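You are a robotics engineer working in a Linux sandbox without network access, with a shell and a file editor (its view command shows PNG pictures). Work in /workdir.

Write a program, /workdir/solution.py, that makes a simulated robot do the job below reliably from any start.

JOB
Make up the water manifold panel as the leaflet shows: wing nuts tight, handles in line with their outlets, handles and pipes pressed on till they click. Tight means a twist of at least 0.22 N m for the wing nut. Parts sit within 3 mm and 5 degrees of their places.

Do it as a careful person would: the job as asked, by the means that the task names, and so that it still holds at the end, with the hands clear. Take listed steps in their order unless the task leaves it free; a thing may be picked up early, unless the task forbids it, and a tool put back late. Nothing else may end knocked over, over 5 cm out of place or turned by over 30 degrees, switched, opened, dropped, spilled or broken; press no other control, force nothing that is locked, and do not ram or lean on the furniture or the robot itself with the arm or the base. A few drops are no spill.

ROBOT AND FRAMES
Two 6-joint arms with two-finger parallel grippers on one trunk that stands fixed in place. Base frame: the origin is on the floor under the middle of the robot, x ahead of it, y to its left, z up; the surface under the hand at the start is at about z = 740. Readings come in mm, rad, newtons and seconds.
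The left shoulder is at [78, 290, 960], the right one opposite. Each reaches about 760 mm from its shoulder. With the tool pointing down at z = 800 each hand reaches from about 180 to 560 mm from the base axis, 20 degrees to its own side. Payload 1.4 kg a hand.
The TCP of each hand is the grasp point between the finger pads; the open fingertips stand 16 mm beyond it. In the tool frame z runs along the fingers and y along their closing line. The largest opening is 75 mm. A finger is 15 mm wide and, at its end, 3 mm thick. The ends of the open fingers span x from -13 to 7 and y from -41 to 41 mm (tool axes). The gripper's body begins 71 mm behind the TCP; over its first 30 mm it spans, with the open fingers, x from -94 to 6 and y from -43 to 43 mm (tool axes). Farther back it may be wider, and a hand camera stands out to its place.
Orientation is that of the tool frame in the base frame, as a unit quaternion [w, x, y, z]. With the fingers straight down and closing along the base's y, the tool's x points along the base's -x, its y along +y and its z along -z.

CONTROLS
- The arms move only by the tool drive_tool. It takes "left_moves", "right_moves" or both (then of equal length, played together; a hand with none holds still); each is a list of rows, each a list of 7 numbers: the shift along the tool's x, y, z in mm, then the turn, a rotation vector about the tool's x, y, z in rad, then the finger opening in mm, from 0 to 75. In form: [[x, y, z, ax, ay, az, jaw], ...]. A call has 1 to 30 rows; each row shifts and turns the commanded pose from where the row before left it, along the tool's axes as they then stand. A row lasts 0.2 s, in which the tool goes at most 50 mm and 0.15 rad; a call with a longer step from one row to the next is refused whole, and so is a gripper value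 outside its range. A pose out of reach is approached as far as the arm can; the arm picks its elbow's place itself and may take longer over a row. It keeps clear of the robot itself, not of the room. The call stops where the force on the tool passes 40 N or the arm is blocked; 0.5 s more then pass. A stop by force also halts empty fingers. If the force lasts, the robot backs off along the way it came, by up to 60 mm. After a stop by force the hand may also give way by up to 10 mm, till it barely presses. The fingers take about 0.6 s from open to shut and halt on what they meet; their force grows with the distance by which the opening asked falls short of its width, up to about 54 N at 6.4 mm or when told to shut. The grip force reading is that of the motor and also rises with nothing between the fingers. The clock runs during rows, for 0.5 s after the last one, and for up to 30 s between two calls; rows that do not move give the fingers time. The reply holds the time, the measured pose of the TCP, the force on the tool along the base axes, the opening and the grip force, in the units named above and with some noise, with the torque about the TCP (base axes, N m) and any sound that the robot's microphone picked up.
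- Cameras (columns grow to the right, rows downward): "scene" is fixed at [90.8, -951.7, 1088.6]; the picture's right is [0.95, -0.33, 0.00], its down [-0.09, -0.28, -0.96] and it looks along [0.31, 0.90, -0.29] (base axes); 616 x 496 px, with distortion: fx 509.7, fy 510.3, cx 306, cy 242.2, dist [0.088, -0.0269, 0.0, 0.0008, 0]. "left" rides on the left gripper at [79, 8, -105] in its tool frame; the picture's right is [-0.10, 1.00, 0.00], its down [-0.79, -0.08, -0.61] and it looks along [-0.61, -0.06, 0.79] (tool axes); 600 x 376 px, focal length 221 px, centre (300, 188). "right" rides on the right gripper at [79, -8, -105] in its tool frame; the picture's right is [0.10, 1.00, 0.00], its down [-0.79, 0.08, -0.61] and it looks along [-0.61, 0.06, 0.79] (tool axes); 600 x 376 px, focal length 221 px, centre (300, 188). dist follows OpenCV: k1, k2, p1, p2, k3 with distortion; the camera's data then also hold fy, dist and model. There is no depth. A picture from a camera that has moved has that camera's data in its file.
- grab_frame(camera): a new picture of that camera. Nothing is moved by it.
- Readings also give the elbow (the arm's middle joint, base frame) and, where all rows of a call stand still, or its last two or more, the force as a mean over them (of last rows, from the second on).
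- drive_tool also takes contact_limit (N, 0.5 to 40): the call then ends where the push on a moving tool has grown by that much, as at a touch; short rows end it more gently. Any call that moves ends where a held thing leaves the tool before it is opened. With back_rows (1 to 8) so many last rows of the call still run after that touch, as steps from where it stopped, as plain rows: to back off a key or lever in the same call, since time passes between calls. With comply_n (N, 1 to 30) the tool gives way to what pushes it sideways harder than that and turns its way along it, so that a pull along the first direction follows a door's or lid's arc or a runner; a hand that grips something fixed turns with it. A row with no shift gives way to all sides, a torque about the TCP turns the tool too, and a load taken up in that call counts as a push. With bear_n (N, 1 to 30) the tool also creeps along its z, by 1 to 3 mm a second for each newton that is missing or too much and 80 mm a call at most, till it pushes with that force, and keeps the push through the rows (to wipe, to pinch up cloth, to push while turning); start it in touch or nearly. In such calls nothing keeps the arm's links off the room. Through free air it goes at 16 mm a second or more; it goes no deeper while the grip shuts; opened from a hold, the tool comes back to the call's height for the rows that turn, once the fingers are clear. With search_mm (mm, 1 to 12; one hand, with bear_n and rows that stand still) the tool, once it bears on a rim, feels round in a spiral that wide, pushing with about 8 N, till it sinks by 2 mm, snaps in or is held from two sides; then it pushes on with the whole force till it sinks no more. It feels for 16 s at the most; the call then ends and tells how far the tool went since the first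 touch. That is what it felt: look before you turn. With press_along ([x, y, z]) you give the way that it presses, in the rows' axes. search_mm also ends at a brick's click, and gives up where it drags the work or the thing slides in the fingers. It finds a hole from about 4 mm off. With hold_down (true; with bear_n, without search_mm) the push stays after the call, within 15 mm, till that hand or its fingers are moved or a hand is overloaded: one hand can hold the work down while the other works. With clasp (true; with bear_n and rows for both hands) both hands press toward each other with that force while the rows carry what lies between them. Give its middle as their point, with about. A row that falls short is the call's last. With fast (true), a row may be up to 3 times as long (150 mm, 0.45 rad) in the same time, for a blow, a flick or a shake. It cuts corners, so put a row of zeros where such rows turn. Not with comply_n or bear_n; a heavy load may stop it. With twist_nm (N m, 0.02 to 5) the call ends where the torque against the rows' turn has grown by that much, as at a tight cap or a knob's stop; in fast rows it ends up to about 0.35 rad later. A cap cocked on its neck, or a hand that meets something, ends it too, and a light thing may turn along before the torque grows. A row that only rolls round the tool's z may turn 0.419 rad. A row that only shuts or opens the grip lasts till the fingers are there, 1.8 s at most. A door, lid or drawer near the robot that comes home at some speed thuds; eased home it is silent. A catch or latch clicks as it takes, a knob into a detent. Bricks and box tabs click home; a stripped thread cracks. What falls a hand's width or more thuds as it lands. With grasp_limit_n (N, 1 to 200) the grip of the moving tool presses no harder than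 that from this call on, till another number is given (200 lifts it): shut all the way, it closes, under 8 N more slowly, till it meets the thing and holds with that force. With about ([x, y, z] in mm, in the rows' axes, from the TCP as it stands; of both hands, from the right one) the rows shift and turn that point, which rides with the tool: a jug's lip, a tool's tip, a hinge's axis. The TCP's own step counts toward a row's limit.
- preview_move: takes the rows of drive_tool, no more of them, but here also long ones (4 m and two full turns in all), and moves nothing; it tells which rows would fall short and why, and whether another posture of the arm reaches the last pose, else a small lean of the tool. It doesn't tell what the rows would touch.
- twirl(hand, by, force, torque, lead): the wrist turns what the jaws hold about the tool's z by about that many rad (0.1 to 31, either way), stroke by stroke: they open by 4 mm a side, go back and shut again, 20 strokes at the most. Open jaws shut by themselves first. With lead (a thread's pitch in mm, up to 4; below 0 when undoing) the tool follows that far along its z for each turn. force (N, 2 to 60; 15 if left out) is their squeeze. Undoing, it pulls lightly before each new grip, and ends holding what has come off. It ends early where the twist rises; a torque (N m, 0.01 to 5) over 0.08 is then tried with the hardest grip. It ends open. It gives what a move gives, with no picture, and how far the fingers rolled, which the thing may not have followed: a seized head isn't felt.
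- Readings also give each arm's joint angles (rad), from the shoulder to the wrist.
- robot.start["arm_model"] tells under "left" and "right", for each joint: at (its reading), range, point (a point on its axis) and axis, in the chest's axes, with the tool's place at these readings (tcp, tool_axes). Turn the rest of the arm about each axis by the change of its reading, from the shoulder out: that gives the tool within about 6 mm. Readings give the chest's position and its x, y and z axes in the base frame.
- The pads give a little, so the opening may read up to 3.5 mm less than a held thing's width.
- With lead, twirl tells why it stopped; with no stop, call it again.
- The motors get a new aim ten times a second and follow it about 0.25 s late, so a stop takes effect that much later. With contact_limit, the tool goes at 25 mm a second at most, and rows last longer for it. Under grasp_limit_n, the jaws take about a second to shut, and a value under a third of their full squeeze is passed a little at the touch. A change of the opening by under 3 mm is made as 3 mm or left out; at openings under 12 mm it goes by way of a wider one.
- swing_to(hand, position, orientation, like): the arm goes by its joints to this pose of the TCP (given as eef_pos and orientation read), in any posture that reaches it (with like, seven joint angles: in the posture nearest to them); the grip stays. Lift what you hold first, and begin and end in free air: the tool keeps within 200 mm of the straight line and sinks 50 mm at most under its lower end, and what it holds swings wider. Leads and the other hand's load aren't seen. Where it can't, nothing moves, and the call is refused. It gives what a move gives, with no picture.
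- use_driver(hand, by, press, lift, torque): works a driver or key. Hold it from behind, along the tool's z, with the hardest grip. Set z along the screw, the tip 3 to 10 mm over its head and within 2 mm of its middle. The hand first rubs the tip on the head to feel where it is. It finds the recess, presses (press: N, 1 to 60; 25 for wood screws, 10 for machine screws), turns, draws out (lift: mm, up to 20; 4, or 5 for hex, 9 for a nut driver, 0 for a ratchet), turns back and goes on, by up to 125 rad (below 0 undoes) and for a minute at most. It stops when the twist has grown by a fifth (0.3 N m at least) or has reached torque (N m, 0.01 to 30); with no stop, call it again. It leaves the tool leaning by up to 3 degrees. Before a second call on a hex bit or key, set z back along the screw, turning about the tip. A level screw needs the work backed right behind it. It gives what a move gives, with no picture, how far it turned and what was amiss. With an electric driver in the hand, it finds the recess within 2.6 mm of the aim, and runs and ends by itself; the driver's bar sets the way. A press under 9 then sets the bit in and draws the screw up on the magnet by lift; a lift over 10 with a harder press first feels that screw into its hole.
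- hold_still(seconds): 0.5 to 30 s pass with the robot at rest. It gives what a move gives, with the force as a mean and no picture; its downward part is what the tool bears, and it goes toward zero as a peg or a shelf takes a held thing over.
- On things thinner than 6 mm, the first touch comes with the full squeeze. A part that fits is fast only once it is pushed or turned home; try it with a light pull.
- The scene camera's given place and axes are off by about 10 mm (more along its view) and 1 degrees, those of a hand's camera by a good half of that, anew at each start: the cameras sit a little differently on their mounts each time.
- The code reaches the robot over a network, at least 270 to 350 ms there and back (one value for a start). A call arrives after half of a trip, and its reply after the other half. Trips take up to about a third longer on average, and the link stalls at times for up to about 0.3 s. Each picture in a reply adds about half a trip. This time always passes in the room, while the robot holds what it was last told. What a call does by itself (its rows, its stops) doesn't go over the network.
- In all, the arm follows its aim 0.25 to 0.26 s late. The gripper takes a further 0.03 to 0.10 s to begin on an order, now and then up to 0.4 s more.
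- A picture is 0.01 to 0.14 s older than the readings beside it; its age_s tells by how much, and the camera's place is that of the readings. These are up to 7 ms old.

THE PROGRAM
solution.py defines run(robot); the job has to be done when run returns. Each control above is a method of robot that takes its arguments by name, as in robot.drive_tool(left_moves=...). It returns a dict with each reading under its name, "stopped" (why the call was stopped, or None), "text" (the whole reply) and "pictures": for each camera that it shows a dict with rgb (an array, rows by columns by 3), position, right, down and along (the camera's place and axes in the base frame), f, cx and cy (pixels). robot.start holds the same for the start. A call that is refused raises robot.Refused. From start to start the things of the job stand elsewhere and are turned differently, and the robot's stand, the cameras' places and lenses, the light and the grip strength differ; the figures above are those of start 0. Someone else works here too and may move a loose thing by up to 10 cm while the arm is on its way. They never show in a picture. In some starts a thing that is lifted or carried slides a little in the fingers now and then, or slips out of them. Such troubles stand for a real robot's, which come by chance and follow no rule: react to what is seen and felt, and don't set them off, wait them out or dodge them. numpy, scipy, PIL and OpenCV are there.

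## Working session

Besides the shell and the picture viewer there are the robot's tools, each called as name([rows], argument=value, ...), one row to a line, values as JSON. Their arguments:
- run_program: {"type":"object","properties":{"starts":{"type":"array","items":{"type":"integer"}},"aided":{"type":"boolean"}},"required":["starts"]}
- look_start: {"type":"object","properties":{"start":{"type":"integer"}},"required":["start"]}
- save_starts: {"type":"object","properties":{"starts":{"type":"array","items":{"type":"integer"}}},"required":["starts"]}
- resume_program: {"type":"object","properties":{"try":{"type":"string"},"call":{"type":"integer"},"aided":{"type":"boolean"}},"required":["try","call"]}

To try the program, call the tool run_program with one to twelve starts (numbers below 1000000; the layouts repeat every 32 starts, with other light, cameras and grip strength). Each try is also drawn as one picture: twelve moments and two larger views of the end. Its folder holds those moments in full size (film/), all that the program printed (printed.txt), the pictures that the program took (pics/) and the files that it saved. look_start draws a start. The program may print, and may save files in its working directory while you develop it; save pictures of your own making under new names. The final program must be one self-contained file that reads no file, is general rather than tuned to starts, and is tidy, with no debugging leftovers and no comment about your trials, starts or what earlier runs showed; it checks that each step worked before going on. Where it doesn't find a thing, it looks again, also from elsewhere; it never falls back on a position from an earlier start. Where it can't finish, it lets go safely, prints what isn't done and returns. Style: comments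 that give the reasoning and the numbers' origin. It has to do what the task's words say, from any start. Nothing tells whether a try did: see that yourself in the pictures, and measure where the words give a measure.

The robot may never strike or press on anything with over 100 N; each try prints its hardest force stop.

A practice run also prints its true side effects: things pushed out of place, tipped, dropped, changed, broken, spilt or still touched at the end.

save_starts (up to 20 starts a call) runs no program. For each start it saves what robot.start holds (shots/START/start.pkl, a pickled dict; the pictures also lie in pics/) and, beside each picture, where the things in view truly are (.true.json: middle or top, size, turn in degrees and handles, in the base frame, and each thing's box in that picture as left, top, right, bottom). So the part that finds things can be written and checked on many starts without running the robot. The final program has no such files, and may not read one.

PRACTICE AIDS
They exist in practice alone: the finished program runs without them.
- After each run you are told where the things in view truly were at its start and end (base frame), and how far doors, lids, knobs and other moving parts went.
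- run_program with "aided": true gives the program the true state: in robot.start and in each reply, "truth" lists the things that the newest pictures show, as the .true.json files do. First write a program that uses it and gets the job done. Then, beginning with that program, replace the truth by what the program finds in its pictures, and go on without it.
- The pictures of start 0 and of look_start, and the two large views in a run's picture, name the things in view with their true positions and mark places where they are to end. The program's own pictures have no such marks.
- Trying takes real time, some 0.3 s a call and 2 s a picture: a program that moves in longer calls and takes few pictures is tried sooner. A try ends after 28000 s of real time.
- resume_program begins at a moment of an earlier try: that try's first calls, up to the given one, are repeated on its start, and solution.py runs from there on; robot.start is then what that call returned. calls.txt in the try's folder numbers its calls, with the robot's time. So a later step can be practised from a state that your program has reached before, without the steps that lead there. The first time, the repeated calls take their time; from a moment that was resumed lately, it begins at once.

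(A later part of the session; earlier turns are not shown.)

```bash
cd /workdir; cat src/shapes.py
```

```text
# ---------------------------------------------------------------- the parts
# All sizes are the parts' own, in mm, measured in close pictures of them.

BENCH_Z = 740            # the surface under the hands, from the job's sheet
MAT_Z = BENCH_Z + 14     # the tray's mat
BOARD_Z = MAT_Z + 18     # the top of the panel's board
SEAT_X, SEAT_Z = 30, 25  # a seated manifold's axis, from the middle of the board's top
STUD_Y, STUD_TOP, BAR_Z = 92, 66, 40
BRANCHES = (-50, 0, 50)  # along the manifold
STEM_X, STEM_FOOT, STEM_TOP = 37, 14.4, 25.7   # from the manifold's axis
SOCKET_X, SOCKET_TOP, SOCKET_DEPTH = 78, 32, 20
PIPE_LENGTH = 90
RACK = [(x, 346) for x in (5, 65, 125)]   # the pipes' blocks, from the tray's middle, on either side


def panel_shape():
    """x points to the hot strip, y to the lettering; the origin is the middle of the board's top."""
    parts = [box(WOOD, -130, 130, -135, 135, -18, 0),
             box(RED, 95.4, 121, -75, 75, 0, 5.7), box(BLUE, -121, -95.4, -75, 75, 0, 5.7)]
    for s in (1, -1):
        ys = s * 84.2, s * 100.1
        parts += [box(GREY, -56, 56, *ys, 0, 10), box(GREY, -12, 12, s * 101, s * 107, 0, 47.5),
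                  prism(GREY, 1, [(-14.2, 10), (14.2, 10), (14.2, 25), (12.5, 29), (-12.5, 29), (-14.2, 25)], *ys),
                  rod(STEEL, 2, (0, s * STUD_Y), 2.9, 29, STUD_TOP, sides=12)]
        parts += [prism(GREY, 1, [(k * 46, 10), (k * 56, 10), (k * 56, 28.8), (k * 48, 28.8), (k * 46, 25)], *ys)
                  for k in (1, -1)]
    return Shape(parts)


def manifold_shape(colour):
    """In the panel's axes when seated; the origin is the middle of the body's axis."""
    side = 1 if colour == RED else -1
    parts = [rod(colour, 1, (0, 0), 15.2, -103.7, 103.7),
             rod(colour, 1, (0, 0), 18.9, 77, 82.4), rod(colour, 1, (0, 0), 18.9, -82.4, -77),
             rod(BRASS, 1, (0, 0), 13.3, 103.7, 122, sides=6, phase=0.5),
             rod(BRASS, 1, (0, 0), 12.6, -109.5, -103.7, sides=6, phase=0.5)]
    for y in BRANCHES:
        stem, socket = (side * STEM_X, y), (side * SOCKET_X, y)
        parts += [rod(colour, 0, (y, 0), 10.15, 0, socket[0]),
                  rod(colour, 2, socket, 12.1, -18.6, 11), rod(BRASS, 2, socket, 12.1, 11, SOCKET_TOP),
                  rod(HOLE, 2, socket, 8.8, SOCKET_TOP - 1, SOCKET_TOP + 0.05),
                  rod(BRASS, 2, stem, 9.2, 8, STEM_FOOT), rod(STEEL, 2, stem, 3.6, STEM_FOOT, STEM_TOP, sides=12)]
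    return Shape(parts)


def handle_shape(colour):
    """The blades lie along x, 40 by 10 by 12 with all edges bevelled by 1.5; the origin is the mouth of the hub's hole."""
    def ring(z, inset):
        half = [(x * k, y) for k in (1, -1) for x, y in [(20 - inset, 3.5 - 0.4 * inset), (18.5 - 0.4 * inset, 5 - inset)][::k]]
        return [(x * k, y * k, z) for k in (1, -1) for x, y in half]

    rings = ring(4, 1.5), ring(5.5, 0), ring(14.5, 0), ring(16, 1.5)
    return Shape([rod(colour, 2, (0, 0), 8, 0, 17.2), rod(HOLE, 2, (0, 0), 4.3, -0.05, 1, sides=12)]
                 + [Solid(colour, lower, upper) for lower, upper in zip(rings, rings[1:])])


def nut_shape():
    """The wings lie along x; the origin is the middle of the hub's underside."""
    wing = np.array([(6.8, 2.3), (12.1, 4), (18.9, 12.2), (18.5, 17), (17.3, 19.7), (12.3, 19.6), (6, 10)])
    return Shape([rod(STEEL, 2, (0, 0), 7.8, 0, 11, taper=0.89), rod(HOLE, 2, (0, 0), 3.35, -0.05, 11.05, sides=12)]
                 + [prism(STEEL, 1, wing * [k, 1], -1.6, 1.6) for k in (1, -1)])


def bar_shape():
    return Shape([box(BLACK, -52, 52, -8, 8, 0, 11.8), rod(HOLE, 2, (0, 0), 4, -0.05, 11.85, sides=12)])


def pipe_shape(colour):
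    return Shape([rod(colour, 2, (0, 0), 8, 0, PIPE_LENGTH), rod(HOLE, 2, (0, 0), 6, PIPE_LENGTH - 1, PIPE_LENGTH + 0.05)])


def tray_shape():
    """The mat with its two end rims and the blocks that hold the pipes."""
    parts = [box(MAT, -163, 163, -393.5, 393.5, -1.1, 0), box(WOOD, -163.2, 163.2, -400.8, 400.8, -14, -1.1)]
    for s in (1, -1):
        parts.append(box(WOOD, -163.2, 163.2, s * 393.2, s * 400.8, -1.1, 13.1))
        parts += [box(WOOD, x - 18, x + 18, s * y - 18, s * y + 18, 0, 20) for x, y in RACK]
    return Shape(parts)


def leaflet_shape():
    """The room kept clear for the leaflet, from its foot on the bench; it leans back by about 28 degrees."""
    return Shape([prism(NONE, 1, [(-4, 0), (135, 300), (220, 300), (220, 0)], -290, 290)])


def brink_shape():
    """A low wall that stands for the bench's front edge, in the tray's axes: nothing may be pushed past it."""
    return Shape([box(NONE, -400, -195, -600, 600, -14, -10)])


def stand_shape():
    """The plate that carries the arms, a little generous: it hides the bench's near edge."""
    return Shape([box(HAND, 0, 170, -500, 500, 850, 866)])


# A finger's sections: z, then its x from and to and its y from and to, y counted from the pad.
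FINGER = np.array([[15.3, -3.6, 5.5, 0.4, 1.5], [13, -6.6, 6, 0.2, 1.8], [10, -9.7, 6.3, 0.1, 2.3], [0, -18, 5.8, 0.2, 4.1],
                   [-12, -28.6, 5.6, 0.6, 6.7], [-26, -40.7, 5.5, 1.5, 12.3], [-40, -55.5, 5.2, 1.7, 18.5]])


def fingers_shape(opening):
    parts = []
    for side in (1, -1):
        rings = [[(x, side * (y + opening / 2), z) for x, y in ((x0, y0), (x1, y0), (x1, y1), (x0, y1))]
                 for z, x0, x1, y0, y1 in FINGER]
        parts += [Solid(HAND, a, b) for a, b in zip(rings, rings[1:])]
    return Shape(parts)


def palm_shape():
    """The fingers' roots, the gripper's body and the wrist, a little generous: it only hides things."""
    return Shape([prism(HAND, 1, [(7, -38), (-56, -38), (-96, -58), (-96, -72), (7, -72)], -66, 66),
                  box(HAND, -96, 8, -45, 45, -104, -72), box(HAND, -135, -10, -36, 36, -220, -104)])
```

```bash
cd /workdir; cat src/job.py
```

```text
# ---------------------------------------------------------------- the job

def seat_at(x, y, z):
    return pose(None, [x, y, z])


class Job(Hands):
    """The leaflet's steps. A part counts as fitted, and gets its seat, only once a picture shows it there."""
    SIDE = {RED: 1, BLUE: -1}   # each manifold's outlets rest on the strip of its colour
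    THREAD_Z = 58               # a nut slips this low over the stud's plain tip, by the pictures
    SNUG_Z = BAR_Z + 12.8       # and meets the bar here
    NUT_CLEAR = 50              # the opening that leaves 6 mm beside the wings' tips
    TWIST = 0.58                # N m as read: the job's 0.22, up to 0.15 of the wrist's friction, and 0.2 to be sure

    def free(self, seats, part):
        """Those of the seats on which no other part of its kind is."""
        taken = [carry(inv(self.panel.T), other.middle[None])[0] for other in self.parts
                 if other.kind is part.kind and other is not part and other.local is not None]
        return [seat for seat in seats if all(np.linalg.norm((seat[:3, 3] - p)[:2]) > 15 for p in taken)]

    def check(self, part, seat, shift, height, tilt, turn):
        """Demands that the part lies within these limits of its seat; a doubt is settled from two more sides."""
        for last in False, True:
            off, *angles = self.miss(part, seat)
            if np.linalg.norm(off[:2]) < shift and abs(off[2]) < height and (np.abs(angles) < (tilt, turn)).all() and not part.misses:
                part.seat = seat
                return
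            if not last:
                part.loosen(part.doubt(0.03, 0.03, 1, 1))
                self.inspect(part.middle, 30 + part.shape.radius / 2, watch=part)
        raise Trouble('the %s is not right on its seat' % part.name)

    def set_aside(self, part):
        places = self.stops(part)
        route = self.route(part, moved(places, 0.5 * UP), 30, 3 * (places[:, 2, 2] < 0.9))
        stop = inv(self.tray.T) @ [route.target, route.settled]
        self.take(route)
        self.set_down(route.arm, *stop)

    def clear_way(self):
        """Moves small parts aside that lie on the panel, or so near it that they would be hard to reach once it is built up."""
        built = [Ghost(self.manifolds[colour][0].shape, seat_at(side * SEAT_X, 0, SEAT_Z), self.panel) for colour, side in self.SIDE.items()]
        built += [Ghost(self.nuts[0].shape, seat_at(0, y, self.THREAD_Z), self.panel) for y in (STUD_Y, -STUD_Y)]
        manifolds = self.manifolds[RED] + self.manifolds[BLUE]

        def pick_cost(part, but=(), more=()):
            return min(cost for arm in self.arms for cost, _ in picks(
                arm, self.relief(arm.other.parked, but, more), self.relief(arm.other.parked, [part, *but], more), part))

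        for part in self.loose():
            outside = (abs(carry(inv(self.panel.T), part.middle[None])[0, :2]) - [130, 135]).max()
            if part not in manifolds and outside < 80:
                self.review(part)
                now = pick_cost(part)
                if now < NEVER and (outside < 0 or pick_cost(part, manifolds, built) > min(now + 3, 6)):
                    self.set_aside(part)

    def fit_manifold(self, part):
        self.clear_way()
        # 8 mm over its seat the round body is still 2 mm clear of the saddles' posts.
        arm, seat = self.bring(part, [seat_at(self.SIDE[part.colour] * SEAT_X, 0, SEAT_Z)], 40)
        self.offer(arm, seat, 8)
        self.enter(arm, seat, 8, 6.8)
        self.let_go(arm, self.panel.T @ seat, self.panel, 0.01, 0.015, 1, 1)
        self.check(part, seat, 2.3, 1.2, 1.8, 2)

    def fit_bar(self, part):
        mouth = STUD_TOP - BAR_Z
        arm, seat = self.bring(part, self.free([seat_at(0, y, BAR_Z) for y in (STUD_Y, -STUD_Y)], part), mouth + 24)
        self.offer(arm, seat, mouth)
        self.enter(arm, seat, mouth, 7.5)
        # Its hole has 1 mm of play. It keeps inward till it is below the fence's top, 7.5 mm
        # up, then outward to pass the manifolds' collars, which stand 3.9 mm above the seat.
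        for height, outward in (4.5, -1.5), (-1.5, 2.5):
            place = self.panel.T @ moved(seat, outward * np.sign(seat[1, 3]) * Y)
            arm.settle(self.over(arm, place, height), 1.3)
        self.let_go(arm, self.panel.T @ seat, self.panel, 0.02, 0.04, 0.7, 1.2)
        self.check(part, seat, 2, 1.3, 2.3, 4)

    def start_nut(self, part):
        mouth = STUD_TOP - self.THREAD_Z
        studs = self.free([seat_at(0, y, self.THREAD_Z) for y in (STUD_Y, -STUD_Y)], part)
        arm, seat = self.bring(part, [stud @ pose(spin(Z, a)) for stud in studs for a in np.radians(range(0, 180, 15))], mouth + 24)
        self.offer(arm, seat, mouth)
        self.enter(arm, seat, mouth, 4.3)
        self.let_go(arm, self.panel.T @ seat, self.panel, 0.15, 0.03, 0.5, 1.2)
        self.check(part, seat, 2, 4, 10, 180)

    def on_stud(self, nut, turn=0):
        """The nut's pose, set true on its stud and turned clockwise so far along the thread of 1 mm pitch."""
        L = inv(self.panel.T) @ nut.T
        return self.panel.T @ pose(spin(Z, np.arctan2(L[1, 0], L[0, 0]) - turn), [*nut.seat[:2, 3], L[2, 3] - turn / 2 / np.pi])

    def to_go(self, nut):
        return (inv(self.panel.T) @ nut.T)[2, 3] - self.SNUG_Z

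    def watch_nut(self, arm, nut):
        self.expect(nut, self.look(arm, nut, (0.3, 0.02, 0.5, 1), (0, 0.6, -0.6, 1.2, -1.2, 1.6)))

    def plan_stroke(self, nut, snug):
        """The arm, the grip and the turns of the longest stroke about the stud, leaning if it is far."""
        turns, kind, plans = np.arange(25) * 0.135, nut.kind, []
        T = np.array([self.on_stud(nut, turn) for turn in turns])[:, None, None] @ kind.grips
        for arm in self.arms:
            costs = pose_costs(arm, self.relief(arm.other.parked, [nut]), T, self.NUT_CLEAR, 20).reshape(len(turns), -1)
            able = np.cumprod(costs < NEVER, 0)
            count = able.sum(0)
            worth = turns[1] * count - 0.3 * (costs * able).sum(0) / count.clip(1) - 0.1 * np.repeat(kind.depth - 8, len(kind.same))
            # Under a strong twist the pads slip off the wings' tips, while on the hub the wings catch them.
            worth -= 0.6 * snug * np.repeat(kind.by_tips, len(kind.same)) + 0.3 * (arm is not self.nearest(nut.middle))
            worth -= NEVER * (count < 4)
            k = worth.argmax()
            plans.append((worth[k], arm, k // len(kind.same), kind.grips.reshape(-1, 4, 4)[k], turns[1:count[k]]))
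        worth, *plan = max(plans, key=lambda plan: plan[0])
        if worth < -NEVER / 2:
            raise Trouble('no hand can turn the wing nut')
        return plan

    def stroke(self, nut, snug):
        """Turns the nut by one stroke; tells whether the twist ended it.

        The robot's stop only notices a twist that grows, so near the end I turn by 0.3 rad
        or so at a time, which adds about 0.15 N m, and read the twist myself."""
        for _ in range(3):   # the nut may have lagged behind the last stroke
            arm, way, grip, turns = self.plan_stroke(nut, snug)
            planned = self.on_stud(nut)
            self.park(arm.other)
            arm.jaw = self.NUT_CLEAR
            arm.go(backed(planned @ grip, 20), self.relief(arm.other.column))
            self.watch_nut(arm, nut)
            if apart(self.on_stud(nut), planned)[1] < 0.2:
                break
        else:
            raise Trouble('I am not sure how the wing nut stands')
        arm.settle(self.on_stud(nut) @ grip, 2.5)
        arm.grip(0)
        if not -4 < arm.opening - nut.kind.width[way] < 2:
            raise Trouble('the grip on the wing nut reads %.1f mm' % arm.opening)
        start, hold = arm.T, inv(self.on_stud(nut)) @ arm.T
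        curve, twist, stopped = [self.on_stud(nut, turn) @ hold for turn in turns], 0, None
        while curve and twist < self.TWIST and not stopped:
            count = len(curve) if not snug else 3 if twist < 0.3 else 2
            stopped, curve = arm.follow(curve[:count], twist_nm=self.TWIST if snug else 0.45), curve[count:]
            twist = arm.reply[arm.hand + '_ft_torque'][2]
        stalled = twist >= self.TWIST or 'torque' in str(stopped)
        turned = (0.5 - rotvec(arm.T[:3, :3] @ start[:3, :3].T)[2]) % (2 * np.pi) - 0.5
        nut.lay(self.on_stud(nut, turned), self.panel, 0.1, 0.01, 0.3, 0.4)
        self.panel.loosen(spread(Z, 0.004, 0, 0.7, 0))
        for part in self.bars + self.manifolds[RED] + self.manifolds[BLUE]:   # they shift within their play till they are clamped
            part.loosen(part.doubt(0.004, 0, 0.6, 0))
        arm.relax()
        arm.grip(self.NUT_CLEAR)
        arm.loosen(1)
        arm.line(backed(arm.T, 28), 9, 3 if stalled else 1)
        if stalled:
            self.watch_nut(arm, nut)
        return stalled

    def tighten(self, nut):
        """It is tight when it bears the full twist and lies on the bar."""
        for _ in range(45):
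            if nut.stalls == 3:   # each further one would add to the strain on the thread
                raise Trouble('the wing nut jams above the bar')
            snug = nut.stalls > 0 or self.to_go(nut) < 1.8   # a stroke goes 0.5 mm, and I see its height to about 1
            nut.stalls = nut.stalls + 1 if self.stroke(nut, snug) else 0
            if snug and nut.stalls and self.to_go(nut) < 0.5 + nut.stalls:
                nut.tight = True
                return
        raise Trouble('the wing nut does not get tight')

    def fit_nut(self, nut):
        if nut.seat is not None and nut.misses >= 2:
            seat, nut.seat = nut.seat, None
            self.locate(nut)
            self.check(nut, seat, 2, 8, 10, 180)
        if nut.seat is None:
            self.start_nut(nut)
        self.tighten(nut)

    def start_on(self, part, x, z, mouth, depth):
        """Sets a part loosely on a branch of the manifold of its colour."""
        manifold, = self.manifolds[part.colour]
        x0, y0 = (inv(self.panel.T) @ manifold.T)[:2, 3]   # it has a millimetre or two of play in its saddles
        seats = [seat_at(x0 + self.SIDE[part.colour] * x, y0 + y, SEAT_Z + z) for y in BRANCHES]
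        arm, seat = self.bring(part, self.free(seats, part), mouth + 24)
        self.offer(arm, seat, mouth)
        self.enter(arm, seat, mouth, depth)
        return arm, seat

    def press(self, arm, local, place, depth):
        """Pushes straight down, by so many mm at most; tells whether it clicked."""
        with suppress(Trouble):   # a stop by force only ends the push
            self.lower(arm, local, place, -depth, 7, 45, 0)
        self.panel.loosen(spread(Z, 0.004, 0, 0.7, 0))
        return 'snap' in arm.sounds

    def press_home(self, arm, seat):
        """Presses the held part on till it clicks. Then it is fast: a pull would take the panel along."""
        part = arm.held
        part.presses += 1
        if self.press(arm, part.local, self.panel.T @ seat, 8):
            part.seat = seat
        self.let_go(arm, self.panel.T @ seat, self.panel, 0.08, 0.015, 0.5, 1.2)
        # The pads slide at about 25 N, and a click may take more. A handle is gripped anew first, as a bare push may turn it.
        if part.seat is None and (part.presses > 1 or not part.kind.small):
            self.press_on_top(part, seat)
        if part.seat is None:
            raise Trouble('the %s has not clicked' % part.name)

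    def press_on_top(self, part, seat):
        """Pushes a part that stands loose on its seat with the lowest point of the shut fingers, on the middle of its top."""
        R = tool(*DICE.uniform([-np.pi, 0, -np.pi], [np.pi, 1.3, np.pi], (5000, 3)).T)
        tips = np.outer(1 - 4.5 * (6 * R[:, 2, 0]).clip(-1, 1), X) + FINGER[0, 0] * Z   # their end is 9 mm wide
        T = poses(R, carry(part.T, part.shape.corners.max(0)[None] * Z) - np.einsum('nij,nj->ni', R, tips))
        costs = np.array([pose_costs(arm, self.relief(arm.other.parked), moved(T, 6 * UP), 0, 25) +
                          pose_costs(arm, self.relief(arm.other.parked, [part]), moved(T, -4 * UP), 0, 25) for arm in self.arms])
        costs += 6 * R[:, 2, 0].clip(0) * part.kind.small   # on the fingers' sloping edge a handle rolls away
        if costs.min() >= NEVER:
            return
        arm, T = self.arms[costs.min(1).argmin()], T[costs.min(0).argmin()]
        local, arm.sounds = inv(T) @ part.T, ''
        self.park(arm.other)
        arm.go(moved(T, 25 * UP), self.relief(arm.other.column))
        arm.grip(0)
        part.lay(self.panel.T @ moved(seat, self.miss(part, seat)[0]), self.panel, 0.05, 0.01, 0.5, 0.8)
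        view = self.expect(part, self.look(arm, part))
        if part.kind.small and (abs(self.miss(part, seat)[2]) > 2.5 or (view.share(part) or 0) < self.SURE):
            raise Trouble('the %s has turned out of line' % part.name)
        arm.line_up(moved(part.T @ inv(local), 5 * UP))
        if self.press(arm, local, part.T, 13):   # the tips sink some way into a pipe's mouth
            part.seat = seat
        arm.relax()
        arm.loosen(1)
        arm.line(moved(arm.T, 30 * UP), 9, 3)
        self.expect(part, self.look(arm, part))

    def fit_handle(self, part):
        """Once clicked it can't be turned, so it is pressed only when it is seen in line."""
        stem = STEM_X, STEM_FOOT, STEM_TOP - STEM_FOOT, 3.5
        arm, seat = self.start_on(part, *stem)
        if lean_of(arm.T) > 0.8 and 'snap' not in arm.sounds:   # the stem keeps it upright for a steeper grip
            self.let_go(arm, self.panel.T @ moved(seat, 2 * UP), self.panel, 0.15, 0.03, 0.7, 1.5)
            arm, seat = self.start_on(part, *stem)
        for _ in range(5):
            shift, _, turn = self.miss(part, seat)
            if abs(turn) < 1.4 or 'snap' in arm.sounds:
                return self.press_home(arm, seat)
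            arm.settle(self.over(arm, self.panel.T @ seat, shift[2]), 1.6)
            arm.loosen(1)
            self.expect(part, self.look(arm))
        raise Trouble('the %s does not come into line' % part.name)

    def fit_pipe(self, part):
        """It is pressed only once it is 7 mm deep: for the first 4 it may still hang on the socket's chamfer."""
        self.press_home(*self.start_on(part, SOCKET_X, SOCKET_TOP - SOCKET_DEPTH, SOCKET_DEPTH, 7))

    def to_do(self):
        """The first of the leaflet's steps that is not done, and the parts that it still lacks."""
        if not self.surveyed:
            return lambda _: self.survey(), [self.tray]
        far, near = (RED, BLUE) if self.panel.T[0, 0] > 0 else (BLUE, RED)   # in this order, so as not to reach over
        steps = ((self.fit_manifold, self.manifolds[far] + self.manifolds[near]), (self.fit_bar, self.bars), (self.fit_nut, self.nuts),
                 (self.fit_handle, self.handles[far] + self.handles[near]), (self.fit_pipe, self.pipes[far] + self.pipes[near]))
        for step, parts in steps:
            parts = [part for part in parts if part.seat is None or part in self.nuts and not part.tight]
            if parts:
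                return step, parts
        return None, []

    def attempt(self, step, *args):
        """Tells whether the step worked; it begins by clearing up if the one before did not."""
        try:
            if self.troubled:
                self.recover()
            step(*args)
            self.troubled = False
        except (Trouble, self.robot.Refused) as trouble:
            print('Trouble:', trouble)
            self.troubled = True
        return not self.troubled

    def build(self):
        """Works till all is done, or till the parts of a step have given trouble 15 times each."""
        troubles = Counter()
        while True:
            step, parts = self.to_do()
            part = min(parts, key=lambda part: troubles[part], default=None)   # taking another first may free it
            if part is None or troubles[part] >= 15:
                break
            if not self.attempt(step, part):
                troubles[part] += 3 if part.local is None else 1   # to search the whole bench in vain counts more
        for _ in range(4):
            if all(self.attempt(self.park, arm) for arm in self.arms):
                break


def run(robot):
    job = Job(robot)
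    job.build()
    undone = Counter(part.name + ' not fitted' for part in job.parts if part.seat is None)
    undone += Counter('wing nut not tight' for nut in job.nuts if not nut.tight)
    print('Not done: ' + ', '.join('%d x %s' % (n, what) for what, n in undone.items()) if undone else 'The panel is made up.')
```

```bash
cd /workdir; cat src/hands.py
```

```text
# ---------------------------------------------------------------- handling

class Hands(Lookout):
    """Takes parts up, turns them by setting them down, and offers them to their seats."""

    def stops(self, part):
        """The poses in which a part can be set down: in each way that it can lie, turned in steps of 30 degrees,
        on a free spot handy for each arm and one that both reach. For want of room, where it lay at first."""
        relief = self.relief(but=[part])
        level = (abs(relief.height - self.tray.T[2, 3]) < 3).astype('u1')
        p = carry(self.tray.T, np.mgrid[-150:151:10, -380:381:10, 0:1].reshape(3, -1).T)
        free = cv2.distanceTransform(level, cv2.DIST_L2, 3).ravel()[relief.cells(p)] - part.shape.radius
        if free.max() < 3:
            return (self.tray.T @ (inv(self.tray.T) @ part.T if part.home is None else part.home))[None]
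        far = np.array([np.linalg.norm((p - arm.chain.point[0])[:, :2], axis=1) for arm in self.arms])
        spots = []
        for awkward in (*abs(far - 360), far.max(0) - 400):   # 360 mm out, the hand can lean every way
            spot = p[(awkward / 100 + 20 / free.clip(0.01)).argmin()]
            if all(np.linalg.norm(spot - other) > 40 for other in spots):
                spots.append(spot)
        turns = spin(UP, np.radians(range(0, 360, 30)))
        return np.array([pose(turn, spot) @ rest for spot in spots for rest in part.kind.rests for turn in turns])

    def route(self, part, goals, rise, extra=0):
        """Plans the part's way to one of these poses, from which the hand must be able to rise so far."""
        def goal_costs(arm, relief, T, opening):
            costs = pose_costs(arm, relief, T, opening, rise) + np.reshape(extra, (-1, 1, 1))
            # The part may sit a few degrees off in the fingers, and the camera aims it best from above.
            ok = costs < NEVER
            sight = unit(T[ok, :3, :3] @ arm.lens[:3, 3])
            costs[ok] += 35 * (0.18 - arm.room(T[ok])).clip(0) + 4 * (0.6 - sight[:, 2]).clip(0)
            return costs

        reliefs = {arm: self.relief(arm.other.parked, [part]) for arm in self.arms}
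        options = {arm: picks(arm, self.relief(arm.other.parked), reliefs[arm], part) for arm in self.arms}
        route = Route(part, options, reliefs, goals, goal_costs, self.stops(part))
        if route.cost >= NEVER:   # the first time it gets a closer look, and the others go first
            part.misses, part.baulks = 2, part.baulks + 1
            if part.baulks > 1:
                self.shove(part)
            raise Trouble('I find no way to grip the %s and put it in place' % part.name)
        return route

    def shove(self, part):
        """Pushes a part that can't be gripped where it lies toward more room, if there is a way to."""
        brink = [Ghost(brink_shape(), np.eye(4), self.tray)]
        plans = [(*shoves(arm, *(self.relief(arm.other.parked, but, brink) for but in ([], [part]))), arm) for arm in self.arms]
        cost, T, shift, arm = min(plans, key=lambda plan: plan[0])
        if cost < NEVER / 2:
            start, arm.jaw = inv(self.tray.T) @ T, 0.0
            self.park(arm.other)
            arm.go(backed(T, 35), self.relief(arm.other.column))
            for back, shake in (17, 3), (0, 2):
                self.look(arm)
                arm.settle(backed(self.tray.T @ start, back), shake)
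            arm.follow([moved(self.tray.T @ start, shift * share) for share in np.linspace(0, 1, 13)[1:]], contact_limit=18)
            arm.relax()
            arm.line(backed(moved(arm.T, -3 * unit(shift)), 35), 9, 3)
            part.lay(moved(part.T, 0.7 * shift), self.tray, 0.2, 0.02, 5, 0.5)
            part.misses = 2

    def roomy(self, T, part, width):
        """The opening that keeps the fingers best clear of a part and of its neighbours, with nothing else between them."""
        relief, openings = self.relief(), np.minimum(width + np.arange(6, 25, 2), 75)
        slack = np.min([relief.slack(np.array([backed(T, way)] * len(openings)), openings) for way in (0, 7, 14, 25)], 0)
        swept = np.minimum.accumulate(self.relief(but=[part]).slack(np.array([T] * len(openings)), openings))
        return openings[(np.minimum(slack, swept).clip(None, 2) - abs(openings - width - 16) / 100).argmax()]

    def expect(self, thing, view):
        share = view.share(thing)
        if share is not None and share < self.LOST:
            thing.misses = 2
            raise Trouble('the %s is not where I thought' % thing.name)
        return view

    def take(self, route):
        part, arm, planned = route.part, route.arm, route.part.T
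        width = part.kind.width[route.way]
        self.park(arm.other)
        arm.jaw = self.roomy(part.T @ route.pick, part, width)
        arm.go(backed(part.T @ route.pick, 35), self.relief(arm.other.column))
        part.loosen(part.doubt(0.02, 0.01, 0.7, 0.3))
        for back, approach, shake in (17, arm.settle, 3), (0, arm.line_up, 2):
            self.expect(part, self.look(arm, part))
            if np.dot(apart(part.T, planned), (1, part.shape.radius)) > 8:
                raise Trouble('the %s lies otherwise than I planned for' % part.name)
            approach(backed(part.T @ route.pick, back), shake)
        # The jaws centre the part and square a long one to their pads; a small one they square in part only.
        off, askew = inv(arm.T) @ part.T @ route.grip, 0.5 * part.kind.small
        step = np.r_[rotvec(off[:3, :3]), off[:3, 3]] * [askew, 1, askew, 1, 0, 1]
        arm.grip(0)
        part.way, part.width = route.way, width
        part.home = inv(self.tray.T) @ part.T if part.home is None else part.home
        if not -4 < arm.opening - width < 2:   # the pads give by up to 3.5 mm
            self.misgripped(arm, part)
            raise Trouble('the grip on the %s reads %.1f mm' % (part.name, arm.opening))
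        A, part.baulks = adjoint(route.hold), 0
        doubt = np.r_[[0.015 if part.kind.small else 0.025] * 3, 0.7, 0.4, 0.7] + abs(step) * [1, 0, 1, 0, 0, 0]
        part.put(arm.T @ nudge(step) @ inv(route.hold), A @ np.diag(doubt ** 2) @ A.T, arm)
        part.loosen(part.doubt(0.06, 0, 0, 0))   # the finger that comes first may turn it where it lies
        arm.hold(part)
        arm.line(moved(arm.T, 34 * UP), 8, 2)   # the pipes stand 20 mm deep in their blocks
        self.expect(part, self.look(arm))

    def misgripped(self, arm, part):
        """A part that has turned in the fingers near the bench's edge is kept, to be let go over the mat."""
        part.misses, part.baulks = 2, part.baulks + 1
        part.kind.distrust(part.way)
        alone = self.relief(but=[part]).slack(moved(arm.T, 3 * UP)[None], arm.opening)[0] > 1   # nothing else is between them
        if part.exposed and alone and arm.opening > 1:
            part.put(part.T, part.doubt(0.3, 0.3, 3, 3), arm)
            part.width = arm.opening + 2
            arm.hold(part)

    def over(self, arm, place, height):
        """The tool's pose that has the held part so high over a place."""
        T = moved(place @ inv(arm.held.local), height * UP)
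        if arm.room(T) < -0.03:
            raise Trouble('the %s has turned in the fingers too far to be put in place' % arm.held.name)
        return T

    def let_go(self, arm, place, carrier, *doubt):
        """Opens, backs off and looks how the part has come to lie; it should be about at that place."""
        part = arm.held
        arm.relax()
        part.lay(place, carrier, *doubt)
        arm.hold(None)
        arm.grip(self.roomy(arm.T, part, part.width))
        arm.loosen(1)
        arm.line(backed(arm.T, 35), 9, 3)
        self.expect(part, self.look(arm, part))

    def set_down(self, arm, target, settled):
        """Puts the held part down; both poses are in the tray's axes."""
        arm.go(self.over(arm, self.tray.T @ target, 22), self.relief(arm.other.column))
        self.expect(arm.held, self.look(arm))
        arm.settle(self.over(arm, self.tray.T @ target, 0), 1.7)
        self.let_go(arm, self.tray.T @ settled, self.tray, 0.1, 0.02, 2.5, 0.5)

    def bring(self, part, seats, rise):
        """Gets the part into a hand that can put it on one of these seats; returns that arm and seat."""
        for part.stops in range(7):
            self.review(part)
            route = self.route(part, self.panel.T @ np.array(seats), rise)
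            stop = inv(self.tray.T) @ [route.target, route.settled]
            self.take(route)
            if route.goal is not None:
                return route.arm, seats[route.goal]
            self.set_down(route.arm, *stop)
        raise Trouble('the %s does not stay as I set it down' % part.name)

    def miss(self, part, seat):
        """How far a part is from its seat: its shift in the panel's axes, its tilt and its turn in degrees."""
        off = inv(self.panel.T @ seat) @ part.T
        turn = np.degrees([np.arccos(min(off[2, 2], 1)), np.arctan2(off[1, 0], off[0, 0])])
        return seat[:3, :3] @ off[:3, 3], *turn

    def offer(self, arm, seat, mouth):
        """Holds the part in line with its seat, 5 mm over the height at which they would first touch."""
        arm.go(self.over(arm, self.panel.T @ seat, mouth + 24), self.relief(arm.other.column))
        self.expect(self.panel, self.expect(arm.held, self.look(arm)))
        arm.settle(self.over(arm, self.panel.T @ seat, mouth + 11))
        self.expect(arm.held, self.look(arm))
        for _ in range(3):
            arm.line_up(self.over(arm, self.panel.T @ seat, mouth + 5))
            self.expect(arm.held, self.look(arm))
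            shift, tilt, turn = self.miss(arm.held, seat)
            if np.linalg.norm(shift[:2]) < 1.5 and max(tilt, abs(turn)) < 2:
                break
        if self.relief().slack(self.over(arm, self.panel.T @ seat, 3)[None], arm.opening)[0] < -0.2:
            raise Trouble('the %s has turned in the fingers, which leaves them no room' % arm.held.name)

    def lower(self, arm, local, place, goal, step, most, shake):
        """Lowers a frame that rides with the tool till it is so high over a place, or a click comes; tells whether it got there.

        Each time that it stalls, it is pushed by a step harder, up to the most, in N."""
        def height():
            return (arm.T @ local - place)[2, 3]

        push, advance = 0, 7
        limit = 39 if arm.held is None else 35   # at 40 N the robot backs off, and would take a held part along
        while height() > goal and 'snap' not in arm.sounds:
            wanted = max(height() - advance, goal - 2)
            arm.bear(push)
            arm.settle(moved(place @ inv(local), wanted * UP), shake)
            if height() - wanted > 0.4 * advance:
                spare = min(most - push, limit - arm.force)
                if spare < 2:
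                    break
                push += min(step, spare)
            advance = 1.5 if push else 4
        return height() <= goal

    def enter(self, arm, seat, mouth, depth):
        """Lowers the part with a light tremor till a picture shows it sunk so deep past the mouth.

        Where it stays on the rim it is lifted, looked at, and tried a little to another side."""
        part, arm.sounds = arm.held, ''
        for peck in range(12):
            place = moved(self.panel.T @ seat, spin(UP, 2.4 * peck) @ X * 0.65 * np.sqrt(max(peck - 1, 0)))
            if peck:
                arm.line_up(self.over(arm, place, mouth + 4))
            sunk = self.lower(arm, part.local, place, mouth - depth, 3, 6, 1.6)
            lowest = arm.T
            arm.relax()
            if 'snap' in arm.sounds:
                return
            if sunk:   # or the hand has sunk alone, as the part gave way in the fingers
                arm.loosen(1)
                self.expect(part, self.look(arm))
                shift, tilt, _ = self.miss(part, seat)
                if np.linalg.norm(shift[:2]) < 5 and mouth - shift[2] > depth - 1.5 and tilt < 12:   # beside it would be 8 mm
                    return
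            arm.settle(self.over(arm, self.panel.T @ seat, mouth + 6), 1.6)
            arm.loosen(1)
            self.expect(part, self.look(arm))
            # A picture tells least well how far off a small thing is; the height of the rim on which it stood tells that.
            sight, excess = unit(part.middle - arm.camera[:3, 3]), (lowest @ part.local - place)[2, 3] - mouth
            if not sunk and part.shape.radius < 60 and sight[2] < -0.4:
                part.local = inv(arm.T) @ moved(part.T, 0.75 * (excess.clip(-1.2, 1.2) - excess) * sight / sight[2])
        raise Trouble('the %s does not go onto its seat' % part.name)

    def recover(self):
        """Gets the hands clear and empty after a step has gone wrong."""
        for arm in self.arms:
            part = arm.held
            if part is not None and arm.opening < 0.6 * part.width - 2:
                arm.hold(None)
                part.kind.distrust(part.way)
                part.lay(moved(part.T, (self.relief().top(part.middle) + 8 - part.middle[2]) * UP), self.tray, 0.1, 0.1, 2, 2)
                part.misses = 2
            arm.relax()
            arm.loosen(2)
            if arm.clearance(arm.T[None], self.relief())[0] < arm.CLEAR:
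                if arm.held is None and arm.jaw == 0:
                    arm.grip(arm.opening + 12)
                arm.line(backed(arm.T, 35) if arm.held is None else moved(arm.T, 35 * UP), 8, 3)
        if self.surveyed and self.panel.misses >= 2:
            self.find_panel_again()
        for arm in self.arms:
            if arm.held is not None:
                self.put_away(arm)

    def put_away(self, arm):
        """Sets the held part down on a free spot or where it lay, feeling for the touch, as I may be wrong about how it is held."""
        part, relief = arm.held, self.relief(arm.other.column)
        places = (np.array([*self.stops(part), self.tray.T @ part.home])[:, None] @ part.kind.same).reshape(-1, 4, 4)
        T = eased(places, inv(part.local), part.kind) @ inv(part.local)
        last_resort = np.arange(len(T)) >= len(T) - len(part.kind.same)
        best = (pose_costs(arm, relief, T, part.width + 10, 32) + 9 * last_resort).argmin()
        arm.go(moved(T[best], 32 * UP), relief)
        arm.settle(moved(T[best], 20 * UP))
        arm.line(moved(T[best], -2 * UP), 3, contact_limit=7)
        with suppress(Trouble):
            self.let_go(arm, places[best], self.tray, 0.1, 0.05, 2.5, 1)
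        part.misses = 2
```

```bash
cd /workdir; cat src/work.py
```

```text
# ---------------------------------------------------------------- looking

class Part(Thing):
    def __init__(self, world, kind):
        super().__init__(world, kind.name, kind.shape)
        self.kind, self.seat = kind, None   # the seat is set once it is fitted
        self.way = self.width = None        # how it was last gripped, and how wide it is there
        self.home = None                    # where it lay when it was first taken up
        self.stops = self.presses = 0       # how often it has been set down since its turn came, and pressed on
        self.baulks = 0                     # how often in a row it could not be taken up
        self.decoys = []                    # places where something else may have passed for it
        self.colour = kind.shape.stuff[0]
        self.tight, self.stalls = False, 0  # of a nut: how many strokes in a row the twist has ended

    @property
    def middle(self):
        return carry(self.T, self.shape.middle[None])[0]

    @property
    def exposed(self):
        """Whether it lies beside the tray, in front of which the bench ends after 40 mm."""
        return self.middle[2] < MAT_Z + 3

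    def doubt(self, yaw, tilt, level, height):
        """The covariance of its pose when it may have turned about its middle and shifted."""
        A = adjoint(pose(None, self.shape.middle))
        return A @ spread(self.T[2, :3], yaw, tilt, level, height) @ A.T

    def lay(self, T, carrier, *doubt):
        self.put(T, 0, carrier)
        self.loosen(self.doubt(*doubt))
        self.misses = 0


class Lookout:
    """The robot with all that it knows about the work, and how it comes to know it."""
    SURE, LOST = 0.55, 0.36   # a thing's share of matched edges: it is surely there; it is not
    HIGH = MAT_Z + 125        # the fingers keep above this till all tall things are found

    def __init__(self, robot):
        self.robot, self.world = robot, World()
        self.surveyed = self.troubled = False
        self.arms = left, right = [Arm(self.world, robot, hand) for hand in ('left', 'right')]
        left.other, right.other = right, left
        for arm in self.arms:   # its own fingers tell how each camera sits
            self.world.fit(View(arm, robot.start['pictures'][arm.hand]), [arm.fingers], 3, 32)
        self.panel, self.tray = Thing(self.world, 'panel', panel_shape()), Thing(self.world, 'tray', tray_shape())
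        self.leaflet = Ghost(leaflet_shape(), pose(None, [190, 0, BENCH_Z - MAT_Z]), self.tray)   # till seen: right behind it

        def several(kind, count):
            return [Part(self.world, kind) for _ in range(count)]

        self.manifolds = {colour: several(manifold_kind(colour), 1) for colour in (RED, BLUE)}
        self.pipes = {colour: several(pipe_kind(colour), 3) for colour in (RED, BLUE)}
        self.handles = {colour: several(handle_kind(colour), 3) for colour in (RED, BLUE)}
        self.bars, self.nuts = several(bar_kind(), 2), several(nut_kind(), 2)
        # They are sought in this order: the faint edges of the bars stand out once all else is accounted for.
        self.parts = sum([*self.manifolds.values(), *self.pipes.values(), *self.handles.values(), self.nuts, self.bars], [])
        Thing(self.world, 'stand', stand_shape(), 0, rough=True).local = np.eye(4)
        self.blank = self.world.save()

    def standing(self, but=()):
        """All that has been found and is not in a hand."""
        return [t for t in self.world.things() if not isinstance(t.carrier, Arm) and t not in but]

    def loose(self):
        return [part for part in self.parts if part.seat is None and part.local is not None]

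    def relief(self, posts=(), but=(), more=()):
        return Relief(self.standing(but) + [self.leaflet] * (self.tray.local is not None) + list(more), posts)

    def nearest(self, point):
        return min(self.arms, key=lambda arm: np.linalg.norm(point - arm.chain.point[0]))

    def look(self, arm, watch=None, doubt=(0.08, 0.05, 2.5, 1), turns=(0,)):
        """Takes a picture and fits all that is known to it; the watched part may have moved, and turned by one of these angles."""
        world, view = self.world, arm.picture()
        things = self.standing() + [arm.fingers] + [arm.held] * (arm.held is not None)
        ground = [self.panel, self.tray] + [part for part in self.parts if part.seat is not None]
        before, fits = world.save(), []
        # Where the picture and the model disagree, the arm's play has flipped or the panel was shoved.
        for play, shove in ((0, 0), (4, 0), (1, 5)):
            world.restore(before)
            arm.loosen(play)
            self.panel.loosen(spread(Z, shove / 200, 0, shove, 0))
            view.report = world.fit(view, things)
            share = view.share(*ground)
            fits.append((self.SURE if share is None else share - 0.05 * len(fits), view.report, world.save()))
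            if fits[-1][0] >= self.SURE:
                break
        share, view.report, after = max(fits, key=lambda fit: fit[0])
        world.restore(after if share > self.LOST else before)
        if arm.held is not None:   # it may have slid along the pads or turned between them
            A = adjoint(inv(arm.held.local) @ pose(None, [0, 0, 8]))
            play, good = ([0.01, 0.05, 0.01, 2.5, 0.3, 2.5], 0.5) if arm.held.kind.small else ([0.04, 0.2, 0.06, 3.5, 0.4, 3.5], 0.76)
            self._refit(view, arm.held, A @ np.diag(np.square(play)) @ A.T, good=good)
        if watch is not None:
            self._refit(view, watch, watch.doubt(*doubt), turns)
        for thing in self.parts + [self.panel]:
            share = view.share(thing)
            if share is not None:
                thing.misses = 0 if share > self.SURE else thing.misses + (share < self.LOST)
        world.even_out(view)
        view.anchor(self.panel if self.tray.local is None else self.tray)
        return view

    def _refit(self, view, part, cov, turns=(0,), good=0.76):
        """Fits a part that matches poorly again, with more freedom, and keeps that if it is clearly better."""
        if view.share(part) is None:
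            return
        (first, length), saved = view.report[part], self.world.save()
        best = saved
        for turn in turns:
            if view.share(part) < good:   # at its true pose a part mostly matches better than this
                self.world.restore(saved)
                part.local = part.local @ pose(spin(Z, turn))
                part.loosen(cov)
                share, seen = self.world.fit(view, [part], 3).get(part, (0, 0))
                if share > max(first + 0.1, view.share(part)) and seen > max(0.7 * length, 25):
                    view.report[part], best = (share, seen), self.world.save()
        self.world.restore(best)

    def viewpoint(self, arm, target, relief, distance, low, unlike=()):
        """A near pose from which the hand's camera sees the point freely and from a new side."""
        count = 3000
        azimuth, lean, roll, u, v, far = DICE.uniform([-np.pi, 0, -np.pi, -0.3, -0.5, distance[0]],
                                                      [np.pi, 0.75, np.pi, 0.3, -0.25, distance[1]], (count, 6)).T
        R = tool(azimuth, lean, roll)
        seen = carry(arm.lens, unit(np.c_[u, v, np.ones(count)]) * far[:, None])
        T = poses(R, target - np.einsum('nij,nj->ni', R, seen))
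        T = T[T[:, 2, 3] > low + 16]
        T = T[arm.reaches(T, relief) > 0.1]
        eyes = (T @ arm.lens)[:, :3, 3]
        sights = unit(eyes - target)
        cost = np.linalg.norm((arm.chain.ik(T)[0] - arm.q) * [1, 1, 1, 0.5, 0.5, 0.3], axis=1) + 6 * (0.75 - sights[:, 2]).clip(0)
        for sight in unlike:
            cost += 6 * (0.65 - np.linalg.norm(sights - sight, axis=1)).clip(0)
        best = np.argsort(cost)[:300]
        best = best[(arm.clearance(T[best], relief) > arm.CLEAR) & ~relief.hides(eyes[best], target)]
        return T[best[0]] if len(best) else None

    def park(self, arm):
        if abs(arm.q - arm.rest).max() > 0.2:
            arm.go(arm.true(arm.rest), self.relief(), 0)

    def visit(self, arm, target, distance, low, unlike=()):
        """Takes the camera to where it sees the point, from farther off if need be; tells whether it could."""
        self.park(arm.other)
        relief = self.relief(arm.other.column)
        for more in (0, 70, 160):
            T = self.viewpoint(arm, target, relief, np.add(distance, more), low, [unit(v.camera[:3, 3] - target) for v in unlike])
            if T is not None and arm.way_to(arm.reading(T), relief) is not None:
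                arm.go(T, relief)
                return True
        return False

    def inspect(self, target, above, count=2, **how):
        """Looks closely at a point from so many sides, with the fingers at least so far above it."""
        arm, views = self.nearest(target), []
        for _ in range(count):
            if self.visit(arm, target, (165, 200), target[2] + above, views):
                views.append(self.look(arm, **how))
        return views

    def find_panel(self, arm, fresh):
        """Finds the panel by its two strips and looks at it till the arm's errors are known."""
        self.park(arm.other)
        good, tried = [], []
        for turn in range(16):
            if fresh:   # from about 300 mm out the camera sees the bench up to the leaflet; the arm pans till the strips show
                azimuth = -arm.side * (0.65, 1.0, 0.3, 1.3, 0)[turn % 5]
                p = arm.chain.point[0] + spin(UP, azimuth) @ [(330, 270, 360, 300)[turn // 5], 0, 0]
                arm.go(pose(tool(azimuth, 0.05), [p[0], p[1], MAT_Z + 240]), self.relief(arm.other.column))
            elif not self.visit(arm, self.panel.T[:3, 3], (260, 330) if good else (320, 380), self.HIGH, tried[-3:]):
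                continue
            view, saved = arm.picture(), self.world.save()
            strips = find_strips(view)
            if strips and fresh:
                hot, cold = strips
                self.panel.put(pose(spin(UP, np.arctan2(*(hot - cold)[1::-1])), (hot + cold) / 2 - 4 * UP), spread(Z, 0.2, 0.001, 40, 0.1))
            if strips and len(good) < 2:
                pin(self.world, view, self.panel, [[108.2, 0, 4], [-108.2, 0, 4]], strips, 4)
            if strips or good:
                view.report = self.world.fit(view, [self.panel, arm.fingers], 3)
            if (view.share(self.panel) or 0) > 0.5:
                fresh = False
                self.world.even_out(view)
                good.append(view)
            else:
                self.world.restore(saved)
            if not fresh:
                view.anchor(self.panel)
                tried.append(view)
            if len(good) == 4:
                return
        raise Trouble('the %s camera does not find the panel' % arm.hand)

    def track_panel(self, view):
        """Fits the panel and all that is on it from random places within the 10 cm by which it may have been moved."""
        things = [thing for thing in self.standing() if self.panel in (thing, thing.carrier)]
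        self.world.fit(view, [self.tray, view.limb.fingers])
        T, saved = self.panel.T, self.world.save()
        best = self.SURE, saved
        for k in range(60):
            shift = spin(UP, 2.4 * k) @ X * 16 * k ** 0.5   # a sunflower's spiral covers the ground evenly
            self.world.restore(saved)
            self.panel.put(moved(T @ pose(spin(Z, DICE.normal() * min(k / 50, 0.1))), shift), spread(Z, 0.12, 0.002, 16, 0.2))
            view.report = self.world.fit(view, [self.panel], 3, 34)
            if (view.share(self.panel) or 0) > self.LOST:
                view.report = self.world.fit(view, things + [self.tray])
                best = max(best, (view.share(*things) or 0, self.world.save()), key=lambda fit: fit[0])
            if best[0] > 0.7:
                break
        self.world.restore(best[1])
        return best[0] > self.SURE

    def find_panel_again(self):
        arm, views = self.nearest(self.panel.T[:3, 3]), []
        for _ in range(4):
            if self.visit(arm, self.panel.T[:3, 3], (300, 360), self.HIGH + 40, views):
                views.append(arm.picture())
                found = self.track_panel(views[-1])
                views[-1].anchor(self.tray)
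                if found:
                    self.panel.misses = 0
                    return self.inspect(self.panel.T[:3, 3], 130)
        raise Trouble('I do not find the panel again')

    def find_tray(self, arm):
        """The panel lies about in the tray's middle; the mat's rim tells where exactly."""
        T = moved(self.panel.T, (MAT_Z - BOARD_Z) * UP)
        for turn in range(6):
            guess = pose(self.panel.T[:3, :3] @ spin(Z, np.pi * (self.panel.T[0, 0] < 0)), T[:3, 3])
            if self.visit(arm, carry(guess, np.array([[-40 + 15 * turn, arm.side * 230, 0]]))[0], (290, 350), self.HIGH):
                view, saved = arm.picture(), self.world.save()
                self.world.fit(view, [self.panel, arm.fingers])
                self.tray.put(guess, spread(Z, 0.06, 0.001, 15 + 10 * turn, 0.3))
                view.report = self.world.fit(view, [self.tray, self.panel], 4, 50)
                if (view.share(self.tray) or 0) > 0.55:   # from afar, a rim's two edges pass for each other
                    return self.tray.loosen(spread(Z, 0.005, 0, 8, 0))
                self.world.restore(saved)
        raise Trouble('I do not find the tray')

    def find_leaflet(self, views):
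        """The leaflet's foot is where the bench's wood ends behind the tray."""
        grid = np.mgrid[190:300:3, -150:151:10, 0:1][..., 0].transpose(1, 2, 0) + (BENCH_Z - MAT_Z) * UP
        wood = clues(views, self.standing(), WOOD, carry(self.tray.T, grid)).mean(1)
        self.leaflet.local[0, 3] = grid[np.argmax(wood <= 0.5 * wood.max()), 0, 0] - 3

    def recognise(self, part, views, point, reach):
        """How well the pictures show such a part near the point, its pose there, and whether it leans."""
        search = Search(views, part.kind, point, reach, self.standing([part]))
        if not search.patches:
            return 0, None, False
        T, leans = search.lying(part.kind.rests + part.kind.odd_rests * (part.home is not None))
        if any(np.linalg.norm(carry(T, part.shape.middle[None]) - decoy) < part.shape.radius + 10 for decoy in part.decoys):
            return 0, None, False
        return search.share(T) * (0.93 if leans else 1), T, leans

    def accept(self, part, share, T, leans):
        if share > part.kind.least:
            part.lay(T, self.tray, 0.05, 0.1 if leans else 0.015, 1.5, 1.5 if leans else 0.4)
            part.misses = 2 * (leans or share < part.kind.least + 0.08)   # then it wants a closer look
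        return share > part.kind.least

    def hunches(self, kind, views, count):
        """The places that most likely hold an unknown part of this kind."""
        places = np.mgrid[-230:250:4, -520:521:4, 0:1][..., 0].transpose(1, 2, 0)
        grid = carry(self.tray.T, places)
        grid[..., 2] = Relief(self.standing()).top(grid) + min(kind.shape.radius / 3, 20 if kind.mass else 8)
        density = clues(views, self.standing(), kind.pattern.own, grid)
        density[(places[..., 0] > self.leaflet.local[0, 3] - 10) & (abs(places[..., 1]) < 260)] = 0
        density[(abs(places[..., :2]) > [165, 400]).any(2)] *= 0.6   # the room beyond the bench shows there too
        density = cv2.GaussianBlur(density, (0, 0), kind.shape.radius / 11)
        peaks = (density == cv2.dilate(density, np.ones((int(kind.shape.radius / 4) * 2 + 1,) * 2))) & (density > 0.03)
        return grid[peaks][np.argsort(-density[peaks])[:count]]

    def pick_out(self, parts, views):
        """Finds in these pictures those of the parts that are still missing."""
        self.find_pipes(views)
        for kind in dict.fromkeys(part.kind for part in parts if part.local is None):
            missing, found = [part for part in parts if part.kind is kind and part.local is None], []
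            for point in self.hunches(kind, views, 2 * len(missing) + 3):
                found.append(self.recognise(missing[0], views, point, 8 + kind.shape.radius / 3))
                if sum(share > kind.least + 0.1 for share, _, _ in found) == len(missing):
                    break
            for share, T, leans in sorted(found, key=lambda find: -find[0]):
                taken = [part.middle for part in self.parts if part.local is not None]
                if missing and share and all(np.linalg.norm(carry(T, kind.shape.middle[None]) - p) > 14 for p in taken):
                    if self.accept(missing[0], share, T, leans):
                        missing.pop(0)

    def find_pipes(self, views):
        """Which colour of pipe stands in each of the tray's blocks, if any."""
        for x, y in [(x, side * y) for x, y in RACK for side in (1, -1)]:
            T = self.tray.T @ pose(None, [x, y, 0])
            axis = carry(T, np.outer(np.arange(26, 80, 4), UP))
            shares = {colour: clues(views, [self.panel, self.tray], colour, axis).mean() for colour in self.pipes}
            colour = max(shares, key=shares.get)
            missing = [pipe for pipe in self.pipes[colour] if pipe.local is None]
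            if missing and shares[colour] > 0.4 and all(np.linalg.norm(part.middle - axis[5]) > 20 for part in self.loose()):
                missing[0].lay(T, self.tray, 0.01, 0.015, 1, 0.3)

    def stations(self, arm):
        """Points that together show one arm's half of the tray and of the bench round it; first the blocks, which fix the tray."""
        places = (90, 370), (-110, 360), (-130, 220), (-150, 70), (30, 240), (150, 60)
        return carry(self.tray.T, np.array([(x, arm.side * y, 0) for x, y in places]))

    def survey(self):
        """Calibrates each arm on the panel and looks over its half of the tray."""
        views = []
        if self.troubled:   # begin afresh, with the other arm
            self.world.restore(self.blank)
            self.arms.reverse()
        for arm in self.arms:
            arm.jaw = 0.0   # shut fingers hide least
            self.find_panel(arm, self.panel.local is None)
            if self.tray.local is None:
                self.find_tray(arm)
            own = []
            for point in self.stations(arm):
                if self.visit(arm, point, (235, 280), self.HIGH, own[-1:]):
                    own.append(self.look(arm))
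            views += own
        self.find_leaflet(views)
        for _ in range(2):   # the second time, the parts found so far no longer draw the eye
            self.pick_out(self.parts, views)
        self.surveyed = True
        for part in self.parts:   # sought now, so that nothing is set down on it
            with suppress(Trouble):
                if part.local is None:
                    self.locate(part)

    def confirm(self, part, point):
        """Looks closely for the part at a point; it stays an obstacle there while the hand is near."""
        views = self.inspect(point, 30 + part.shape.radius / 2)
        part.local = None
        self.find_pipes(views)
        if part.local is None:
            self.accept(part, *self.recognise(part, views, point, 8 + part.shape.radius / 4))
        part.misses = 0
        return views

    def locate(self, part):
        """Finds a part anew: where I last had it, then round that place, then all over the bench."""
        last, views = self.panel.T[:3, 3], []
        if part.local is not None:
            last, views = part.middle, self.confirm(part, part.middle)
        ring = list(np.append(last[:2], MAT_Z) + spin(UP, np.arange(4) * np.pi / 2) @ [70, 0, 0]) * bool(views)
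        corners = carry(self.tray.T, np.array([(x, y, 0) for x in (-150, 0, 150) for y in (-400, -170, 170, 400)]))
        rest = sorted([*corners, *self.stations(self.arms[0]), *self.stations(self.arms[1])], key=lambda p: np.linalg.norm(p - last))
        for point in ring + rest:
            if part.local is None and views:
                self.pick_out([part], views[-4:])
                if part.local is not None:
                    views += self.confirm(part, part.middle)
            if part.local is not None:
                return
            arm = self.nearest(point)
            if self.visit(arm, point, (210, 260), self.HIGH - 20, views[-1:]):
                views.append(self.look(arm))
        part.decoys.clear()
        raise Trouble('I do not find a %s' % part.name)

    def review(self, wanted):
        """Finds the wanted part if it is missing, and every loose one that is not where I thought."""
        if self.panel.misses >= 2:
            self.find_panel_again()
        for part in [part for part in self.loose() if part.misses >= 2 and part is not wanted]:
            with suppress(Trouble):   # it is sought again when its turn comes
                self.locate(part)
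        if wanted.local is not None and wanted.baulks >= 4:
            wanted.decoys.append(wanted.middle)
            wanted.local, wanted.baulks = None, 0
        if wanted.local is None or wanted.misses >= 2:
            self.locate(wanted)
```

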